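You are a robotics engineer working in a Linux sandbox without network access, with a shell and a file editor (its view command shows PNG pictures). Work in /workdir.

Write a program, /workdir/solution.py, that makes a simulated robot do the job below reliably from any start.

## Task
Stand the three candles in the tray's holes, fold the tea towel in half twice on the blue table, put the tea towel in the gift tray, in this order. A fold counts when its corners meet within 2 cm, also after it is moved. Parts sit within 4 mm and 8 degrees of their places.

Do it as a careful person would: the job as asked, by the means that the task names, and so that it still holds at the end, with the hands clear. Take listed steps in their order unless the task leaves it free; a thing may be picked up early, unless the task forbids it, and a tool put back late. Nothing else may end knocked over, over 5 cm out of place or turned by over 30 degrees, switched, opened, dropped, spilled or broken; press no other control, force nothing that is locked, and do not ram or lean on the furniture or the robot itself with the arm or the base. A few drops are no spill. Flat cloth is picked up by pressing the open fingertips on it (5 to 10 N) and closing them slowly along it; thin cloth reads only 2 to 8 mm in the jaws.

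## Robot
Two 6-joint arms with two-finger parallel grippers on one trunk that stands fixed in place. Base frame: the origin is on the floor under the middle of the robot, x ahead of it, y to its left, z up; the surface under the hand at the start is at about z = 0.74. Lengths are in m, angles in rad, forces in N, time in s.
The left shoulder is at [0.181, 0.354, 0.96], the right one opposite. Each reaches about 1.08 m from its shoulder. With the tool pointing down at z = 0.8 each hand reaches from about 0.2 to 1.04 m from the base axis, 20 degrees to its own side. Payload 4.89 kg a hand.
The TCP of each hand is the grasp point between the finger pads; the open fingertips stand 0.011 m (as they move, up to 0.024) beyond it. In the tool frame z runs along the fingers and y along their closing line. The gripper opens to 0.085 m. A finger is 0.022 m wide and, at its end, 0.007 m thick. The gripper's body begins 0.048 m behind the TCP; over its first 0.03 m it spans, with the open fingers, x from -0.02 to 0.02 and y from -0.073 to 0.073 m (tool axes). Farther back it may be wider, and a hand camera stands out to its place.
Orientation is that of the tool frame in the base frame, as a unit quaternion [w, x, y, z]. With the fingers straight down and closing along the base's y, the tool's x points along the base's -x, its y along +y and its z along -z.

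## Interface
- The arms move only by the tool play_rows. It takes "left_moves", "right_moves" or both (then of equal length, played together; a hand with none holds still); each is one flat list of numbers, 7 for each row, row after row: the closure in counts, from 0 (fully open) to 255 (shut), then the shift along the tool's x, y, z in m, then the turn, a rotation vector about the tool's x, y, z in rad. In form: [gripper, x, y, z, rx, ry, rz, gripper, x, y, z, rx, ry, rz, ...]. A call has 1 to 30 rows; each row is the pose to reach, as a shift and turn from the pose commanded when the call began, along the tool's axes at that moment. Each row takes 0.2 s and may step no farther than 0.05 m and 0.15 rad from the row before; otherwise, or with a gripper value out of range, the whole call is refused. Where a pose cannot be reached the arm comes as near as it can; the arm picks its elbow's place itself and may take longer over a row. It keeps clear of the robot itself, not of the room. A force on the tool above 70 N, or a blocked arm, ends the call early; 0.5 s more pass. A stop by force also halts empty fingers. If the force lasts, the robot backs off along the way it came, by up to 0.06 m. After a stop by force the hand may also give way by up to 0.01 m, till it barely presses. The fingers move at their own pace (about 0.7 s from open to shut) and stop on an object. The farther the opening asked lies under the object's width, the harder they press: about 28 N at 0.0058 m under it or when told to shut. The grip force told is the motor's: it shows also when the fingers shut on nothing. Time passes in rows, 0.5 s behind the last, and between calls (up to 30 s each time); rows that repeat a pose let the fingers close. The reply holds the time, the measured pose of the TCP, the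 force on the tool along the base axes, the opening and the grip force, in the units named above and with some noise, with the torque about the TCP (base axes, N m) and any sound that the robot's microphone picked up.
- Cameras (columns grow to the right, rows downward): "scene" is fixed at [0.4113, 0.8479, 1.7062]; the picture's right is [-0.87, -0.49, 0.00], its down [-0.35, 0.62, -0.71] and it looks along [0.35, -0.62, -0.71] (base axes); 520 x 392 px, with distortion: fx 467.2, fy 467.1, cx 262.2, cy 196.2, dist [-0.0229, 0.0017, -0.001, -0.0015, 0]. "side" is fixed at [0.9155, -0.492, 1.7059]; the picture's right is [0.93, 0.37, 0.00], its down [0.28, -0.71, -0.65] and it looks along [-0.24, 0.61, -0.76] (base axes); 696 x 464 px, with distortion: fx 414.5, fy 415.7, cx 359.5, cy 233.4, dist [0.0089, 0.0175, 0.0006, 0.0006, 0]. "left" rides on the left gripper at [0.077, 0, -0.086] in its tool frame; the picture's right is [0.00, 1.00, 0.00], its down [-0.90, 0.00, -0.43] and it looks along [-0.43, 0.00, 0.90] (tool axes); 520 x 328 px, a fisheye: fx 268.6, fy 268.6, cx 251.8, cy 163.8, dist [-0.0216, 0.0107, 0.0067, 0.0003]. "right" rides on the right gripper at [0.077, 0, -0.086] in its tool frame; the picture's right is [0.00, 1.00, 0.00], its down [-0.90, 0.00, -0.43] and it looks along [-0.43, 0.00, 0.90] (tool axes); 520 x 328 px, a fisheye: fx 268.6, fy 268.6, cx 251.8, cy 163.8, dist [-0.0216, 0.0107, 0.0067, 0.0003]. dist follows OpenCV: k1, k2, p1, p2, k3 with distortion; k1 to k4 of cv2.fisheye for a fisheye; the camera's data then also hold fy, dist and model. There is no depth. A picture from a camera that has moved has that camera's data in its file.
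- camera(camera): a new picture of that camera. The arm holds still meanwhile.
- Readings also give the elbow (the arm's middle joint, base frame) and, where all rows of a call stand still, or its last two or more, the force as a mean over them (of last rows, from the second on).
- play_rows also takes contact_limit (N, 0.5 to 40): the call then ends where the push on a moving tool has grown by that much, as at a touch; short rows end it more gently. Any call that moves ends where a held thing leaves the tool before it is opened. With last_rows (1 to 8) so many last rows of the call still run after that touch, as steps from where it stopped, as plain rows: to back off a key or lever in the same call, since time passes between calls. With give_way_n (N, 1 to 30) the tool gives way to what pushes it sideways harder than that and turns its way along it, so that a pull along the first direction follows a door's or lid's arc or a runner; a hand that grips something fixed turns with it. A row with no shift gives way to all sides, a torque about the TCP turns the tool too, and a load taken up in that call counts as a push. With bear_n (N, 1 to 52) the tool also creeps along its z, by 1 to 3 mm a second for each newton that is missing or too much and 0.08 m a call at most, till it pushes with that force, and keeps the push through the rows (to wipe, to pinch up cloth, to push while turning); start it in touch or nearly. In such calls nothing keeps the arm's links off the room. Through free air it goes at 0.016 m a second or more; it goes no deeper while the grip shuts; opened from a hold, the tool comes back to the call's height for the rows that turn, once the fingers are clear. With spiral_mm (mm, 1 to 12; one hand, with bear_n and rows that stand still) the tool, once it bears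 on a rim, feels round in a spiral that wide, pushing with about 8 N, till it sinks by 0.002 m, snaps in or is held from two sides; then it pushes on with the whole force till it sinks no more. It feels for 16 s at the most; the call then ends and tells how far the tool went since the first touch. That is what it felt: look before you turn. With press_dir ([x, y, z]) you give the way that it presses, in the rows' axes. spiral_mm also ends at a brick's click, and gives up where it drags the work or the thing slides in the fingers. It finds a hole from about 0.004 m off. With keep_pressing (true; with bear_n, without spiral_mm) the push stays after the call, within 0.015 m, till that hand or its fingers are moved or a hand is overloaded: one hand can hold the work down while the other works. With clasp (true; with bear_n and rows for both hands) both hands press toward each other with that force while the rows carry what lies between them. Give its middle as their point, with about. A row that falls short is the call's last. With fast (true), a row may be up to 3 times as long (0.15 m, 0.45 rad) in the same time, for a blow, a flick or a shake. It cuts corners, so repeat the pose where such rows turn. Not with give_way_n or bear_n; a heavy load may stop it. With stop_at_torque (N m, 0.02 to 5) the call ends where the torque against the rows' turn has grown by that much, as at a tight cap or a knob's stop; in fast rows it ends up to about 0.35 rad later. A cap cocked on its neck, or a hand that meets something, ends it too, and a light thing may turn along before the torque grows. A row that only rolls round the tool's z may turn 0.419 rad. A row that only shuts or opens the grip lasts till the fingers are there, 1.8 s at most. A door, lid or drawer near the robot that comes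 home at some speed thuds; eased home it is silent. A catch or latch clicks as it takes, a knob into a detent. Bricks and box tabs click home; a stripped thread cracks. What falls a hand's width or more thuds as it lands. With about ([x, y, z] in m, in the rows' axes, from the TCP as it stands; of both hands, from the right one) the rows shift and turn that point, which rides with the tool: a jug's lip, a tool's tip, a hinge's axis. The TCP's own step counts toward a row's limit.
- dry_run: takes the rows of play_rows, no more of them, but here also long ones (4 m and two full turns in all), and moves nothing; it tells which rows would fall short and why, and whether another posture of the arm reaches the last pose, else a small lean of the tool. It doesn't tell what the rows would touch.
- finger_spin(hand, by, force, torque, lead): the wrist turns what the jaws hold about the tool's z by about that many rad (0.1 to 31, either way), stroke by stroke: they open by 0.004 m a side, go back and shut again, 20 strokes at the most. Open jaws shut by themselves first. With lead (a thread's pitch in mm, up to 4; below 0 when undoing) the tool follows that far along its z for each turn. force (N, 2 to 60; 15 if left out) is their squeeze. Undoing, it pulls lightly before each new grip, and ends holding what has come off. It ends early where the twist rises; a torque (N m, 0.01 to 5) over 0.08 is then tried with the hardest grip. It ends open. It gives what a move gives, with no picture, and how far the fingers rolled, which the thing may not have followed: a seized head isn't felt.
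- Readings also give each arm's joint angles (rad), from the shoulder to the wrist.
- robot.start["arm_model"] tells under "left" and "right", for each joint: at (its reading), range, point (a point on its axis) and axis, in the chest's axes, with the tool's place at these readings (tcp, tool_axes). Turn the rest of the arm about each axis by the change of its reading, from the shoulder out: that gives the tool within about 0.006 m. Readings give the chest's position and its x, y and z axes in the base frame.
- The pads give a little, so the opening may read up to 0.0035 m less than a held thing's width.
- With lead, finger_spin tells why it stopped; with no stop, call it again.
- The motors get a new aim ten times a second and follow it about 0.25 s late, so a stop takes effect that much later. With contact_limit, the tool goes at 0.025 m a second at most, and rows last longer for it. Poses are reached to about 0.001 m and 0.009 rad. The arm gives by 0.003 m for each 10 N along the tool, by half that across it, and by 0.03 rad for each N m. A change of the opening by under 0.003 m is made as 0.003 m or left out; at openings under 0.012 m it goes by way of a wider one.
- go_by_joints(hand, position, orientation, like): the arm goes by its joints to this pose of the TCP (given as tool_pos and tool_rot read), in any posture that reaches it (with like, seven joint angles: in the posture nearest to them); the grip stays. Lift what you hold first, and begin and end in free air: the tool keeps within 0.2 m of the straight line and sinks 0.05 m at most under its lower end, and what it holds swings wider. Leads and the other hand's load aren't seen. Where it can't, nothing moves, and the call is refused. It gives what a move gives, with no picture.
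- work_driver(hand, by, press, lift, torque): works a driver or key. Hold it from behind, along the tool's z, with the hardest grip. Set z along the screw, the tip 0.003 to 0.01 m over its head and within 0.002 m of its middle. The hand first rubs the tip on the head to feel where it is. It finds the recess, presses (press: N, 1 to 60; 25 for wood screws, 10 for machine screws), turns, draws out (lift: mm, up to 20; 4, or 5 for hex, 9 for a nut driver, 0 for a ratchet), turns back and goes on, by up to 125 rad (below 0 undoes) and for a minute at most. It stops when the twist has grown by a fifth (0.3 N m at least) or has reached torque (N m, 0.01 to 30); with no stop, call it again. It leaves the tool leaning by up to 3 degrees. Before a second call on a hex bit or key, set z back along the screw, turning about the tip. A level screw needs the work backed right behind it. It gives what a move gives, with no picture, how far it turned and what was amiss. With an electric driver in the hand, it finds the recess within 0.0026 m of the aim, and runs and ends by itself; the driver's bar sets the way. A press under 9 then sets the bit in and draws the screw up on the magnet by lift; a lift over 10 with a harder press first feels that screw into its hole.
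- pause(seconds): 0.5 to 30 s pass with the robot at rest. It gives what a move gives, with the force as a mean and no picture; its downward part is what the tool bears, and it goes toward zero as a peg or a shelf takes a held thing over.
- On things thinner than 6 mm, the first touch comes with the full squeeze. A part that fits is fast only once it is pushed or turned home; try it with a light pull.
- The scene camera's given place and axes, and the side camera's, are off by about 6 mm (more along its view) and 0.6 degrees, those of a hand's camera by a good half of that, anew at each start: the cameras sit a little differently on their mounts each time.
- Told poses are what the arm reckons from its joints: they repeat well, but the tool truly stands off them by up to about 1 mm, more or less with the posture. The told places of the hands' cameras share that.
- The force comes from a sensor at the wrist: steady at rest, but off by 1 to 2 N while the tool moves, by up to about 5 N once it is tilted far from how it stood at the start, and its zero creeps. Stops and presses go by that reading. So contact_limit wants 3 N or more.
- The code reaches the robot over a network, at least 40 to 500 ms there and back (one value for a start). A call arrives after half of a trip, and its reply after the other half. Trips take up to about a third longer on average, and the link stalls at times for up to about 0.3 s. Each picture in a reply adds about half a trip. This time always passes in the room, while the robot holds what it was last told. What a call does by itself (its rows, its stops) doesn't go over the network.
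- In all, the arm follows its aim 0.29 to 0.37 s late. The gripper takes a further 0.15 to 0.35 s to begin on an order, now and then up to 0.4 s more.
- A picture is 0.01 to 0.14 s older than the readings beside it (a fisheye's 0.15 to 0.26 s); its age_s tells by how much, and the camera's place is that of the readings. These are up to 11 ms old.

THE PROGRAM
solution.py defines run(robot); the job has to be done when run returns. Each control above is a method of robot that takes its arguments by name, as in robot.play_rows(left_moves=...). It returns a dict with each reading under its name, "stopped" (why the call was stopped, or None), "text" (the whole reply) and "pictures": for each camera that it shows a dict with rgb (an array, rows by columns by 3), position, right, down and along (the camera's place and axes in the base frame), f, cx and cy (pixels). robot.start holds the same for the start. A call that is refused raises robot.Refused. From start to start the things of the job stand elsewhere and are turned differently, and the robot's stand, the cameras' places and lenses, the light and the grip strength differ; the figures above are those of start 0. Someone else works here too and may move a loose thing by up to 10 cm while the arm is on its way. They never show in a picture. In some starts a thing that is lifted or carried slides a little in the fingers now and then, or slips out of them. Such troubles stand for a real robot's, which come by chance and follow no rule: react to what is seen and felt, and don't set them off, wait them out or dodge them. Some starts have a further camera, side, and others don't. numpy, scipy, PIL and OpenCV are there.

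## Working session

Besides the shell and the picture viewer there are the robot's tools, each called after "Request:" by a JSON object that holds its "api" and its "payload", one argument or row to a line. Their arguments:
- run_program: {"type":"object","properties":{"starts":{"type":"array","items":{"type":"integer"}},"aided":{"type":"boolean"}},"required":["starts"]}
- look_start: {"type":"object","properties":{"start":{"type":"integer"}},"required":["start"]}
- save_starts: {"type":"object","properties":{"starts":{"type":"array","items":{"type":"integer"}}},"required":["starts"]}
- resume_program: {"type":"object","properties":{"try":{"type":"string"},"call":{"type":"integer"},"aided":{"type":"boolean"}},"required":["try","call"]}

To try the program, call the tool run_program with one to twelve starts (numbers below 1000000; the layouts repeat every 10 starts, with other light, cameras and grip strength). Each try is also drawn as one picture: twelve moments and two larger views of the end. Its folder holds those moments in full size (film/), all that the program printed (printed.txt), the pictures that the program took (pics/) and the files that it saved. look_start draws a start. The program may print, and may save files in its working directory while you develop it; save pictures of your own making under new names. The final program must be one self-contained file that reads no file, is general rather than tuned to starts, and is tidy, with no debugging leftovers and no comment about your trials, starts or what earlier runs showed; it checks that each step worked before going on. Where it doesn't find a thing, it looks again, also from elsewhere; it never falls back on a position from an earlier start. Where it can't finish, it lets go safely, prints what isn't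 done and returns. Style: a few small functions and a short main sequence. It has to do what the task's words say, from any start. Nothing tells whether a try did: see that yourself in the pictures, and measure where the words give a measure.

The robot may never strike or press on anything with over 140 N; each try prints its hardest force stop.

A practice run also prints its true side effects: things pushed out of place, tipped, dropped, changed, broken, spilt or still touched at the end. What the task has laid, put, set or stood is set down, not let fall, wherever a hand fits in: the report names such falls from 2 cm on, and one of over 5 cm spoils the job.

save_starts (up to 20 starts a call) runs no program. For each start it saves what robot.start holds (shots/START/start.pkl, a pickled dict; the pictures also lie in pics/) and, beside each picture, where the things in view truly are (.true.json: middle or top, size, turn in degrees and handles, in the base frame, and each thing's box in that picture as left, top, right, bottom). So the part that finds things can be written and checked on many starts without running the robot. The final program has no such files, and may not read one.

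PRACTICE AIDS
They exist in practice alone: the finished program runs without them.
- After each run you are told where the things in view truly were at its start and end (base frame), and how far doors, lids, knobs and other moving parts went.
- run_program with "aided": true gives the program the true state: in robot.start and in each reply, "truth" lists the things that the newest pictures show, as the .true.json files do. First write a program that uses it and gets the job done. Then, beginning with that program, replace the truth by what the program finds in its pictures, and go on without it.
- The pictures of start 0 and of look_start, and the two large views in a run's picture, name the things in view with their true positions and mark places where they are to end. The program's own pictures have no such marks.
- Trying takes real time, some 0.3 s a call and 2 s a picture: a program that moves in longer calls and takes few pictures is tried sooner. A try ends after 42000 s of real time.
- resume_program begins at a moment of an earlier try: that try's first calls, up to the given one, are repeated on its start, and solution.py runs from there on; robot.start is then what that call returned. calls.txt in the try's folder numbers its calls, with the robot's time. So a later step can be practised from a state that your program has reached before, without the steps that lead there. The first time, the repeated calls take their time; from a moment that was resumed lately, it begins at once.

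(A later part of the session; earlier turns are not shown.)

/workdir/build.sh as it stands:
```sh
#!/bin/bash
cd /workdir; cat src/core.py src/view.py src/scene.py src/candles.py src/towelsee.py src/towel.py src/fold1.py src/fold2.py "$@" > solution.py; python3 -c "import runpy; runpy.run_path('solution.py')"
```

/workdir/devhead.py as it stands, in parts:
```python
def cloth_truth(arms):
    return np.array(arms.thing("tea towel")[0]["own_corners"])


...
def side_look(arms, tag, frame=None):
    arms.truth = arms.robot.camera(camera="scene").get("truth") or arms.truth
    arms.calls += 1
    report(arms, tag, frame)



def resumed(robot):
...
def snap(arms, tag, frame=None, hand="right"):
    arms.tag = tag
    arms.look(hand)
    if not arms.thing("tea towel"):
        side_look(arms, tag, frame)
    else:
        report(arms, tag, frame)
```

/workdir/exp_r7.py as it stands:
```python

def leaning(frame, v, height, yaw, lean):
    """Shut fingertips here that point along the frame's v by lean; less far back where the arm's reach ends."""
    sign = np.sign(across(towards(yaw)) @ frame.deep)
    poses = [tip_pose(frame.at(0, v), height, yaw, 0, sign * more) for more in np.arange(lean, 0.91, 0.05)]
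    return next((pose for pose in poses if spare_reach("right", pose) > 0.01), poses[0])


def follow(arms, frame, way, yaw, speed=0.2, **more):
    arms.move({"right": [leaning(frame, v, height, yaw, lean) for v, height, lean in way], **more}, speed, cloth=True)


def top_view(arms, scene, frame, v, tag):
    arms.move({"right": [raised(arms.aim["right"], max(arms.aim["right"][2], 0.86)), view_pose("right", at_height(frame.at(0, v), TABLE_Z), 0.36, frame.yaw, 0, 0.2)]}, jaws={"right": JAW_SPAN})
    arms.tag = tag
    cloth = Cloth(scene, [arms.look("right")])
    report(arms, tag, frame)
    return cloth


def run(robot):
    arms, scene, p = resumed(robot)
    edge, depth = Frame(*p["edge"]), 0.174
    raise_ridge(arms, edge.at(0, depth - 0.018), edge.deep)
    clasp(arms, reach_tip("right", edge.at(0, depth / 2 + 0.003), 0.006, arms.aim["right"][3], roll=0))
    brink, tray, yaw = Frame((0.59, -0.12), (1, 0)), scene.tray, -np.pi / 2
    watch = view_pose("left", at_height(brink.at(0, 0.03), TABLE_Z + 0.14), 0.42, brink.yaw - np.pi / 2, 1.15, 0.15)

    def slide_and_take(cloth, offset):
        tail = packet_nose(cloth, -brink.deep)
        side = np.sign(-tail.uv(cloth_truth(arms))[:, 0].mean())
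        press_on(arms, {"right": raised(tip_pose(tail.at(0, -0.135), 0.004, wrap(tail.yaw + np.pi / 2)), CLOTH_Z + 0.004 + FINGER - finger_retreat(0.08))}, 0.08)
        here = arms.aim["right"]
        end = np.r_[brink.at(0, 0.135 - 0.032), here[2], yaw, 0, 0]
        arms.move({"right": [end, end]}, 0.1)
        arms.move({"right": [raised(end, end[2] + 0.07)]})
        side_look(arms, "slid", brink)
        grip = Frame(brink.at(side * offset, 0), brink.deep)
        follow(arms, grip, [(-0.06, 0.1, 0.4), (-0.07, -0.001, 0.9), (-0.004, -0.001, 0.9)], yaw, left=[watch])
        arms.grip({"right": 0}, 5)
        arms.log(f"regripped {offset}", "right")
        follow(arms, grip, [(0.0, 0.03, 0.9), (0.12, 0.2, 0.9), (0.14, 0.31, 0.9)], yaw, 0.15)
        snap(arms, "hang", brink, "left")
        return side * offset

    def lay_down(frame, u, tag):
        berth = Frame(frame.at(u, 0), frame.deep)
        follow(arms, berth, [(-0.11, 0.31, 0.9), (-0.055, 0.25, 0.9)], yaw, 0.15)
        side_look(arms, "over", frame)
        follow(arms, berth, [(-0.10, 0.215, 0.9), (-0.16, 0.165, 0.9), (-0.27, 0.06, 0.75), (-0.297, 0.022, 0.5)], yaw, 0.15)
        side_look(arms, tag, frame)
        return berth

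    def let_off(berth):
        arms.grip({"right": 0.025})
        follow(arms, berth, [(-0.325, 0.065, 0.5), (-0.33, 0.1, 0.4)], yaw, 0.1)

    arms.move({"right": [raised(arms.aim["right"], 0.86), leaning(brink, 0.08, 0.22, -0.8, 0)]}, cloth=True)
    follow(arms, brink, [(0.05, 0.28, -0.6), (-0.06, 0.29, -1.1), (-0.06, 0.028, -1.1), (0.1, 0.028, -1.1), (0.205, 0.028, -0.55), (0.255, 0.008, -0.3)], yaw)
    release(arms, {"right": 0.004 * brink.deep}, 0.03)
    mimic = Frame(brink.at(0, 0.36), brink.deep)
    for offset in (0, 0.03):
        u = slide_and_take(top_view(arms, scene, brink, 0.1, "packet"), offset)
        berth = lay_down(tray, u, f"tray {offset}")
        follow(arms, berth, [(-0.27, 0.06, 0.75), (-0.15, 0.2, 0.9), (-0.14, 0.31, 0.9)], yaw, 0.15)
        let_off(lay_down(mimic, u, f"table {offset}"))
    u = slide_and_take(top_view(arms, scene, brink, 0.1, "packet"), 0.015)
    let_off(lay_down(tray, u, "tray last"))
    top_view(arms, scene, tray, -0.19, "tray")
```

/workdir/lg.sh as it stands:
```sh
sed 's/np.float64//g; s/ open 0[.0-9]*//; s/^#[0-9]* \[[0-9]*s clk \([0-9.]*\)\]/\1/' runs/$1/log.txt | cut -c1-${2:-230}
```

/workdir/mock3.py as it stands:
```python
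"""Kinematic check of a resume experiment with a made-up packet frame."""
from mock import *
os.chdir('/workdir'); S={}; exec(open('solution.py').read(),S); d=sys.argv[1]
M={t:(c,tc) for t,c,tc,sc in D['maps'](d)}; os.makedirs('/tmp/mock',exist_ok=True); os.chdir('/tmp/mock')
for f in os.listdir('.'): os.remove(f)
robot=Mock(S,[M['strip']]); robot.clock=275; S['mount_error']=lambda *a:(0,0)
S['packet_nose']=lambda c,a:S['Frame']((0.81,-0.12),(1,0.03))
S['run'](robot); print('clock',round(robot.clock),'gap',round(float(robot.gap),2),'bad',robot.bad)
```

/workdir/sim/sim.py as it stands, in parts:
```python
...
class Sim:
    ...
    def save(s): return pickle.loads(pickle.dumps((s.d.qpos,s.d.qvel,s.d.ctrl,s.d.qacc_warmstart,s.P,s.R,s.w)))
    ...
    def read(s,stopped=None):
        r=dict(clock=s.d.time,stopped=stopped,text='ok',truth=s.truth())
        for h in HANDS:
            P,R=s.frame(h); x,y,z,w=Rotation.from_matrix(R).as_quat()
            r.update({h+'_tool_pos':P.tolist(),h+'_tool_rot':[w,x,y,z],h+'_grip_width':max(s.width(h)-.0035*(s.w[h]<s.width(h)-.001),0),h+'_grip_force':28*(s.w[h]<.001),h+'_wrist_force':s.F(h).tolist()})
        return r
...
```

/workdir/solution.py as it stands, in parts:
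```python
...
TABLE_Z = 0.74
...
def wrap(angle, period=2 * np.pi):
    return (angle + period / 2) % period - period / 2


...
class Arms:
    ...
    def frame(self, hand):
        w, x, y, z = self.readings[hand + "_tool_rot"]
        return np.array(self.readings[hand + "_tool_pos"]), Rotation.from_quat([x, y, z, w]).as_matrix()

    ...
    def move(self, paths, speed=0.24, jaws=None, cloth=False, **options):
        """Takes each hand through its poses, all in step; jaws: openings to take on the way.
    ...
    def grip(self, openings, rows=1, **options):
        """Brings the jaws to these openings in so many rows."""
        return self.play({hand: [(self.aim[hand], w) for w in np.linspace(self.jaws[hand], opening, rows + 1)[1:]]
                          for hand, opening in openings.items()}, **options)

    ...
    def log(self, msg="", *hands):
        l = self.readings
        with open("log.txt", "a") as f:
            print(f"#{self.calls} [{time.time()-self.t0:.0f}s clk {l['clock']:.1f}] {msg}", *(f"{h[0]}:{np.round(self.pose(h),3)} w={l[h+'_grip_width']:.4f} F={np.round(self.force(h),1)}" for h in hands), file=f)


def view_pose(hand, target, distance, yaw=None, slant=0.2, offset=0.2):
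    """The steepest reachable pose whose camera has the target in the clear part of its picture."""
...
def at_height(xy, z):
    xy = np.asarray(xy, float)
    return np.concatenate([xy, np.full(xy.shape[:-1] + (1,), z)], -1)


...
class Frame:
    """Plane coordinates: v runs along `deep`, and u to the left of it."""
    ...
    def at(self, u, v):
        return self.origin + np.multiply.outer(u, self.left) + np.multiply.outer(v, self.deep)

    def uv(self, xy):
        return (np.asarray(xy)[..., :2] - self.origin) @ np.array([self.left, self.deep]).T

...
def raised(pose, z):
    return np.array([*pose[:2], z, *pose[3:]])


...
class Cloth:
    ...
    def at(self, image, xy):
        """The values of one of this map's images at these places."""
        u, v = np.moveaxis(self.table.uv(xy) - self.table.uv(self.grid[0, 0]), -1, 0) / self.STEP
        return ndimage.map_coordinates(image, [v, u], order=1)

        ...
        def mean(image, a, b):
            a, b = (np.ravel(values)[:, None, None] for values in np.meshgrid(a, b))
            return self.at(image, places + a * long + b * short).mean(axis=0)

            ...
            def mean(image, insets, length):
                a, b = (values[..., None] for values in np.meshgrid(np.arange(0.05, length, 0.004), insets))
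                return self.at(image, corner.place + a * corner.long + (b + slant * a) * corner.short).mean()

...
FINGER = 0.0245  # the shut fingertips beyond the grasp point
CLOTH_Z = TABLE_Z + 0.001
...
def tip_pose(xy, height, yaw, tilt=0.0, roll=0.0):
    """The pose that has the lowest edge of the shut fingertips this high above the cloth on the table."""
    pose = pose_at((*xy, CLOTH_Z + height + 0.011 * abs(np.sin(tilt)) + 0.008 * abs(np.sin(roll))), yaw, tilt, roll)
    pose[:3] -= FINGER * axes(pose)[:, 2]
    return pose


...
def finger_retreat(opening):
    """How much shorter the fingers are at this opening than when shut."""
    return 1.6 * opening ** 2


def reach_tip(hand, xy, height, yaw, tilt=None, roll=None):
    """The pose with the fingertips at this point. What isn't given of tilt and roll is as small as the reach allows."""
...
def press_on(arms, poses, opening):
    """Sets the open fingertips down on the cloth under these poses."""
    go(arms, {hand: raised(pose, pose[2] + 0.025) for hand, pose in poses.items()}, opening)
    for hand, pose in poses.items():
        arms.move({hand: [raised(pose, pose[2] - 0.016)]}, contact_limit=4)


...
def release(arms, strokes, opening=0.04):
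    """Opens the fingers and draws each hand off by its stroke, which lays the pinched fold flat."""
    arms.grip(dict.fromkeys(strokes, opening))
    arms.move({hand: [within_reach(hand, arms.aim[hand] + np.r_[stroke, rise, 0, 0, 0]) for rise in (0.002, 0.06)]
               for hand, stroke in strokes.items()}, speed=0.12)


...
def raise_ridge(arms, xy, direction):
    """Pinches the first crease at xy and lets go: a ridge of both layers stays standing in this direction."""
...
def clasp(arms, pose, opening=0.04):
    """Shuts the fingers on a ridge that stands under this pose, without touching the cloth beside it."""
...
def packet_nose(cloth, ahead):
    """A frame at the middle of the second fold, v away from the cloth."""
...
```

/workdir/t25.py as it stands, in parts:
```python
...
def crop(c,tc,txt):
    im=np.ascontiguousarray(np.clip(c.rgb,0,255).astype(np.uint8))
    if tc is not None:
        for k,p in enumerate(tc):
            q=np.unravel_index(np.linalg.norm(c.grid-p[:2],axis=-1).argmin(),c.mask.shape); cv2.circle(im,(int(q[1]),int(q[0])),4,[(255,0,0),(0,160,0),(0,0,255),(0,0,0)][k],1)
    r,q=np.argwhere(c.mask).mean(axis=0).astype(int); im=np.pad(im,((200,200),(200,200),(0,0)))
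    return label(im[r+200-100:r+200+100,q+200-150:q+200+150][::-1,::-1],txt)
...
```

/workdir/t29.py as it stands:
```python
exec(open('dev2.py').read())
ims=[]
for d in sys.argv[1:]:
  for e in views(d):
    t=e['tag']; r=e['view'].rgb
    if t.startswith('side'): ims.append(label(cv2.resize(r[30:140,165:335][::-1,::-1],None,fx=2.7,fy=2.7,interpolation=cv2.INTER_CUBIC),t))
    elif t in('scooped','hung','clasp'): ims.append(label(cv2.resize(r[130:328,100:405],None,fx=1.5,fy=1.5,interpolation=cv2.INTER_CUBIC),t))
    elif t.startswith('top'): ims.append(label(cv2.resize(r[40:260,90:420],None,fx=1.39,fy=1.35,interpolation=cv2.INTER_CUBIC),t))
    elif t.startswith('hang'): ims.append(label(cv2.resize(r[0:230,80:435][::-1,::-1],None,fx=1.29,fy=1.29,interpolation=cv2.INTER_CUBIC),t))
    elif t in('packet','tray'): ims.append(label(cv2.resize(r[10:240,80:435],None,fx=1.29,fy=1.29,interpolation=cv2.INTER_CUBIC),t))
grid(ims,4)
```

```bash
cd /workdir
python3 - <<'E'
s=open('/workdir/exp_r7.py').read()
head=s[:s.index('def run(robot)')]
head=head.replace('def leaning(frame, v, height, yaw, lean):','def leaning(frame, v, height, yaw, lean, u=0, tilt=0):').replace('tip_pose(frame.at(0, v), height, yaw, 0, sign','tip_pose(frame.at(u, v), height, yaw, tilt, sign').replace('[leaning(frame, v, height, yaw, lean) for v, height, lean in way]','[leaning(frame, v, height, yaw, *rest) for v, height, *rest in way]')
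body='''def run(robot):
    arms, scene, p = resumed(robot)
    edge, depth = Frame(*p["edge"]), 0.174
    raise_ridge(arms, edge.at(0, depth - 0.018), edge.deep)
    clasp(arms, reach_tip("right", edge.at(0, depth / 2 + 0.003), 0.006, arms.aim["right"][3], roll=0))
    brink, tray, yaw = Frame((0.59, -0.12), (1, 0)), scene.tray, -np.pi / 2
    watch = view_pose("left", at_height(brink.at(0, -0.03), TABLE_Z + 0.14), 0.42, brink.yaw - np.pi / 2, 1.15, 0.15)

    def slide(cloth, sign):
        tail = packet_nose(cloth, sign * brink.deep)
        press_on(arms, {"right": raised(tip_pose(tail.at(0, -0.135), 0.004, wrap(tail.yaw + np.pi / 2)), CLOTH_Z + 0.004 + FINGER - finger_retreat(0.08))}, 0.08)
        here = arms.aim["right"]
        end = np.r_[brink.at(0, 0.135 - 0.034), here[2], yaw, 0, 0]
        arms.move({"right": [np.r_[here[:3], end[3:]], end, end]}, 0.1)
        arms.move({"right": [raised(end, end[2] + 0.07)]})
        side_look(arms, "slid", brink)
        return np.sign(brink.uv(cloth_truth(arms))[:, 0].mean())

    def take(u, probes=(), tilt=0):
        follow(arms, brink, [(-0.06, 0.1, 0.4, u), (-0.07, -0.001, 0.9, u), (-0.004, -0.001, 0.9, u)], yaw, left=[watch])
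        for there in probes:
            follow(arms, brink, [(-0.004, -0.001, 0.9, there)], yaw, 0.1)
            arms.grip({"right": 0}, 4)
            arms.log(f"probe {there:.3f}", "right")
            arms.grip({"right": 0.07})
        if probes:
            side_look(arms, "probed", brink)
            follow(arms, brink, [(-0.004, -0.001, 0.9, u)], yaw, 0.1)
        arms.grip({"right": 0}, 5)
        arms.log(f"regripped {u}", "right")
        follow(arms, brink, [(0.0, 0.03, 0.9, u), (0.08, 0.2, 0.9, 0.7 * u, tilt), (0.08, 0.31, 0.7, 0.3 * u, tilt), (-0.04, 0.31, 0.5, 0.3 * u, tilt)], yaw, 0.15)
        snap(arms, "hang", brink, "left")

    def lay_down(frame, u, tag, low=False, tilt=0, floor=0):
        way = [(-0.41, 0.31, 0.5, 0.3 * u, tilt)]
        way += ([(-0.43, 0.075, 0.2, 0.6 * u, tilt), (-0.3, 0.075, 0, 0.8 * u, tilt / 2), (-0.2, 0.05, 0, u)] if low else
                [(-0.41, 0.225, 0.5, 0.3 * u, tilt), (-0.3, 0.19, 0.3, 0.5 * u, tilt), (-0.2, 0.11, 0.1, 0.8 * u, tilt / 2), (-0.12, 0.04, 0, u)])
        follow(arms, frame, way + [(-0.095, 0.017 - floor, -0.1, u)], yaw, 0.12)
        side_look(arms, tag, frame)

    def let_off(frame, u, floor=0):
        arms.grip({"right": 0.025})
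        follow(arms, frame, [(-0.085, 0.03 - floor, -0.05, u), (-0.085, 0.1, 0, u)], yaw, 0.1)

    def up(u):
        follow(arms, tray, [(-0.12, 0.05, 0, u), (-0.25, 0.22, 0.3, 0.6 * u), (-0.28, 0.31, 0.5, 0.3 * u)], yaw, 0.15)

    arms.move({"right": [raised(arms.aim["right"], 0.86), leaning(brink, 0.08, 0.22, -0.8, 0)]}, cloth=True)
    follow(arms, brink, [(0.05, 0.28, -0.6), (-0.06, 0.29, -1.1), (-0.06, 0.028, -1.1), (0.1, 0.028, -1.1), (0.205, 0.028, -0.55), (0.255, 0.008, -0.3)], yaw)
    release(arms, {"right": 0.004 * brink.deep}, 0.03)
    mimic = Frame(brink.at(0, 0.37), brink.deep)
    side = slide(top_view(arms, scene, brink, 0.1, "packet"), -1)
    outer = np.abs(brink.uv(cloth_truth(arms))[:, 0]).max()
    u = side * 0.05
    take(u, [side * (outer + 0.011 - overlap) for overlap in (0.006, 0.014, 0.022)])
    lay_down(tray, u, "tray medium")
    up(u)
    lay_down(mimic, u, "table medium", floor=0.005)
    let_off(mimic, u, 0.005)
    side = slide(top_view(arms, scene, brink, 0.12, "packet"), 1)
    u = side * 0.05
    take(u, tilt=0.35 * side)
    lay_down(tray, u, "tray tilt", tilt=0.35 * side)
    up(u)
    lay_down(tray, u, "tray low", low=True)
    let_off(tray, u)
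    top_view(arms, scene, tray, -0.17, "tray")
'''
open('/workdir/exp_r8.py','w').write(head+body)
E
./build.sh scenes.py devhead.py exp_r8.py;  python3 mock3.py 013_start76 2>&1 | tail -40 | cut -c1-200; python3 - <<'E'
S={}; exec(open('/workdir/solution.py').read(),S)
import numpy as np
print(S['axes'](S['tip_pose']((0.7,0),0.3,-np.pi/2,0.35,0))[:,2])
E
```

```text
clock 420 gap -0.09 bad 0
[ 0.     -0.3429 -0.9394]
```

```bash
cd /workdir; sed -i 's/tilt=0.35 \* side/tilt=-0.35 * side/g; s/TABLE_Z + 0.14), 0.42, brink/TABLE_Z + 0.14), 0.48, brink/' exp_r8.py; ./build.sh scenes.py devhead.py exp_r8.py;  python3 mock3.py 013_start76 2>&1 | tail -40 | cut -c1-200; cat mock.py | head -60
```

```text
clock 420 gap -0.02 bad 0
"""Kinematic mock: checks rows, reach and code paths. Pictures are rendered from top views."""
import runpy, sys, os, pickle, copy
import numpy as np, cv2
from scipy.spatial.transform import Rotation
D={}; exec(open('/workdir/dev2.py').read(), D)
class Refused(Exception): pass
class Mock:
    Refused=Refused
    def __init__(s, S, stages):
        s.S=S; s.stages=stages; s.stage=0
        st=pickle.load(open('/workdir/shots/0/start.pkl','rb')); s.lens={k:v for k,v in st['pictures']['left'].items() if k not in('rgb',)}
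        s.P={h:np.array(st[h+'_tool_pos'],float) for h in S['HANDS']}; s.R={h:np.diag([-1.,1,-1]) for h in S['HANDS']}; s.w={h:.085 for h in S['HANDS']}
        s.clock=0; s.gap=9; s.start={**st,**s.read(None)}; s.held=False; s.bad=0
    def truth(s):
        return [dict(name='tea towel',own_corners=s.stages[s.stage][1].tolist(),lies_open=.5,top_z=.75,centre=[0,0,0])]
    def read(s,stopped):
        r=dict(clock=s.clock,stopped=stopped,text='ok',truth=s.truth())
        for h in s.P:
            x,y,z,w=Rotation.from_matrix(s.R[h]).as_quat()
            r.update({h+'_tool_pos':s.P[h].tolist(),h+'_tool_rot':[w,x,y,z],h+'_grip_width':max(s.w[h],.003),h+'_grip_force':0,h+'_wrist_force':[0,0,0]})
        return r
    def play_rows(s,left_moves=None,right_moves=None,**o):
        rows={h:np.reshape(m,(-1,7)) for h,m in (('left',left_moves),('right',right_moves)) if m is not None}
        assert len({len(r) for r in rows.values()})==1
        P0,R0=dict(s.P),dict(s.R); stopped=None
        for h,r in rows.items():
            assert 1<=len(r)<=30 and r[:,0].min()>=0 and r[:,0].max()<=255,(len(r),r[:,0])
            assert np.linalg.norm(np.diff(np.vstack([[0,0,0],r[:,1:4]]),axis=0),axis=1).max()<=0.0501*(3 if o.get('fast') else 1)
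            q=Rotation.from_rotvec(np.vstack([[0,0,0],r[:,4:]])); assert (q[:-1].inv()*q[1:]).magnitude().max()<=0.1501*(3 if o.get('fast') else 1),(q[:-1].inv()*q[1:]).magnitude()
        for i in range(len(r)):
            for h,r in rows.items():
                s.P[h]=P0[h]+R0[h]@r[i,1:4]; s.R[h]=R0[h]@Rotation.from_rotvec(r[i,4:]).as_matrix(); s.w[h]=.085*(1-r[i,0]/255)
                yaw,roll,pitch=Rotation.from_matrix(s.R[h]).as_euler('ZXY'); pose=np.r_[s.P[h],yaw,s.S['wrap'](np.pi-pitch),roll]
                if s.S['spare_reach'](h,pose)<-0.003: s.bad+=1; print('REACH',h,np.round(pose,2),round(s.S['spare_reach'](h,pose),3))
                tip=s.P[h][2]+s.R[h][2,2]*(0.0245-1.6*s.w[h]**2)
                if tip<0.741 and o.get('contact_limit'): s.P[h][2]+=0.741-tip; stopped='touch'
                elif tip<0.729: print('DEEP',h,np.round(pose,3))
                if s.w[h]<0.001 and s.P[h][2]>0.9: s.held=True
            s.gap=min(s.gap,s.S['arm_gap'](s.P)); s.clock+=.2
            if len(rows)==2 and o.get('contact_limit') and np.linalg.norm(s.P['left']-s.P['right'])>0.45: stopped='touch'
            if stopped: break
        if s.held and min(s.w.values())>0.01: s.held=False; s.stage=min(s.stage+1,len(s.stages)-1)
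        s.clock+=.8
        return s.read(stopped)
    def pause(s,seconds): return s.read(None)
    def camera(s,camera):
        if camera not in s.P: return dict(truth=s.truth(),pictures={})
        R=s.R[camera]; A=np.array([[0,1,0],[-.9028,0,-.43],[-.43,0,.9028]])@R.T; pos=s.P[camera]+R@[.077,0,-.086]
        L=s.lens; y,x=np.indices((328,520)); x=(x+.5-L['cx'])/L['f']; y=(y+.5-L['cy'])/L['f']; th=np.hypot(x,y)+1e-9
        ray=np.stack([np.sin(th)*x/th,np.sin(th)*y/th,np.cos(th)],-1)@A; t=(0.743-pos[2])/np.minimum(ray[...,2],-1e-3); xy=pos[:2]+t[...,None]*ray[...,:2]
        c=s.stages[s.stage][0]; uv=(c.table.uv(xy)-c.table.uv(c.grid[0,0]))/c.STEP
        rgb=cv2.remap(c.rgb,np.float32(uv),None,cv2.INTER_LINEAR,borderValue=(90,90,90)).astype(np.uint8)
        return dict(truth=s.truth(),pictures={camera:{**L,'dist':[0,0,0,0],'fy':L['f'],'rgb':rgb,'position':pos,'right':A[0],'down':A[1],'along':A[2]}})
def mock_run(d,tags,seed=0):
    os.chdir('/workdir'); S={}; exec(open('solution.py').read(),S)
    M={t:(c,tc) for t,c,tc,sc in D['maps'](d)}; sc=D['load_scene'](d)
    os.makedirs('/tmp/mock',exist_ok=True); os.chdir('/tmp/mock')
    for f in os.listdir('.'): os.remove(f)
    robot=Mock(S,[M[t] for t in tags]); robot.start['pictures']['scene']['position']=[0.4+seed*1e-4+1e-6,0,0]
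    def find_scene(arms):
```

Request:
{"api": "resume_program", "payload": {
  "try": "013_start76",
  "call": 122,
  "aided": true
}}

```text
start 76: the program ran to its end; ended at 454 s after 67 calls; force stops 0; side effects: none; picture: runs/024_start76/film.png
truly, at the start (base frame, m): amber candle middle [0.86, 0.249, 0.775], turned -47.0 degrees; amber candle middle [0.982, 0.296, 0.775], turned 72.0 degrees; amber candle middle [0.778, 0.225, 0.775], turned -70.0 degrees; tea towel middle [0.774, -0.097, 0.763], its own corners [[0.892, -0.006, 0.741], [0.829, -0.137, 0.741], [0.655, -0.161, 0.741], [0.755, -0.02, 0.774]], 24% lying open; blue table top [0.93, -0.13, 0.74], turned -90.0 degrees; gift tray top [0.775, -0.465, 0.745], turned -90.0 degrees
truly, at the end (base frame, m): amber candle middle [0.96, -0.465, 0.78], turned -99.0 degrees; amber candle middle [0.958, -0.391, 0.78], turned 22.0 degrees; amber candle middle [0.959, -0.538, 0.78], turned -119.0 degrees; tea towel middle [0.765, -0.48, 0.749], its own corners [[0.877, -0.559, 0.746], [0.892, -0.559, 0.751], [0.892, -0.556, 0.746], [0.882, -0.561, 0.748]], 26% lying open; blue table top [0.93, -0.13, 0.74], turned -90.0 degrees; gift tray top [0.775, -0.465, 0.745], turned -90.0 degrees; gift tray middle [0.815, -0.465, 0.76], turned -90.0 degrees; ribbon spool middle [1.182, -0.538, 0.75], turned -95.0 degrees
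```

```bash
cd /workdir; sh lg.sh 024_start76; python3 t29.py 024_start76; cp pics/m.png pics/m2.png; python3 - <<'E'
from PIL import Image
import glob
fs=sorted(glob.glob('runs/024_start76/pics/*_scene.png')); print(fs)
W=Image.new('RGB',(540*4,444*2))
for i,f in enumerate(fs): W.paste(Image.open(f).convert('RGB').crop((130,150,400,372)).resize((540,444),Image.LANCZOS),((i%4)*540,(i//4)*444))
W.save('pics/m.png')
E
```

```text
275.6 resumed 013_start76:122
285.5 pinched 0.055 r:[ 0.77  -0.012  0.766 -0.006  0.004  0.002] w=0.0036 F=[ 0.2 -0.4  9. ]
293.3 clasped 0.04 r:[ 0.703 -0.011  0.772 -0.006 -0.002 -0.   ] w=0.0036 F=[ 0.6 -0.5 -0.5]
308.7 == packet: [[85, 34, 0], [82, 36, 7], [81, 27, 5], [82, 31, 1]] top 0.756 pairs [4, 6, 8, 8, 9, 9]
318.3 == slid: [[89, -21, 0], [86, -19, 7], [86, -28, 5], [86, -24, 1]] top 0.755 pairs [4, 6, 8, 8, 9, 9]
328.0 probe 0.094 r:[ 0.567 -0.026  0.764 -1.571  0.003  0.914] w=0.0036 F=[-0.7 -0.7  1.2]
334.4 probe 0.086 r:[ 0.566 -0.034  0.763 -1.58  -0.009  0.903] w=0.0041 F=[-1.6 -0.5  2.1]
341.9 probe 0.078 r:[ 0.564 -0.043  0.758 -1.565  0.009  0.882] w=0.0071 F=[-3.2 -1.   3.9]
345.0 == probed: [[90, -30, -17], [88, -44, -2], [87, -48, -5], [88, -39, -12]] top 0.755 pairs [5, 10, 11, 11, 21, 22]
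355.3 regripped 0.05 r:[ 0.566 -0.07   0.754 -1.578 -0.01   0.867] w=0.0125 F=[-2.2 -0.4 -0.4]
359.6 == hang: [[52, -63, 313], [46, -65, 359], [50, -59, 329], [49, -59, 321]] top 1.1 pairs [8, 9, 17, 31, 39, 46]
369.4 == tray medium: [[92, -113, 33], [83, -91, 70], [85, -105, 43], [85, -107, 35]] top 0.811 pairs [8, 9, 15, 30, 39, 44]
382.9 == table medium: [[92, -113, 28], [82, -92, 66], [84, -105, 39], [85, -107, 30]] top 0.807 pairs [9, 9, 16, 30, 39, 45]
390.4 == packet: [[94, 310, 11], [90, 338, 0], [86, 336, 11], [89, 319, 18]] top 0.762 pairs [12, 12, 19, 26, 27, 30]
405.1 == slid: [[-95, 0, 13], [-99, -24, -8], [-95, -25, 8], [-95, -8, 17]] top 0.761 pairs [9, 17, 19, 25, 30, 32]
419.4 regripped -0.05 r:[ 0.567 -0.17   0.762 -1.574 -0.003  0.903] w=0.0041 F=[-0.2 -0.7  0.4]
423.6 == hang: [[-58, -47, 331], [-27, -84, 323], [-50, -59, 347], [-55, -51, 341]] top 1.088 pairs [11, 11, 22, 42, 47, 49]
433.1 == tray tilt: [[-95, -86, 16], [-83, -118, 45], [-91, -81, 39], [-93, -82, 24]] top 0.786 pairs [9, 15, 24, 38, 43, 45]
445.6 == tray low: [[-94, -83, 16], [-86, -115, 45], [-92, -81, 39], [-93, -80, 21]] top 0.786 pairs [6, 18, 23, 35, 43, 44]
453.6 == tray: [[-95, -78, 5], [-95, -63, 10], [-92, -63, 5], [-97, -73, 7]] top 0.766 pairs [6, 6, 11, 11, 15, 16]
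['runs/024_start76/pics/178_scene.png', 'runs/024_start76/pics/190_scene.png', 'runs/024_start76/pics/198_scene.png', 'runs/024_start76/pics/202_scene.png', 'runs/024_start76/pics/212_scene.png', 'runs/024_start76/pics/220_scene.png', 'runs/024_start76/pics/224_scene.png']
```

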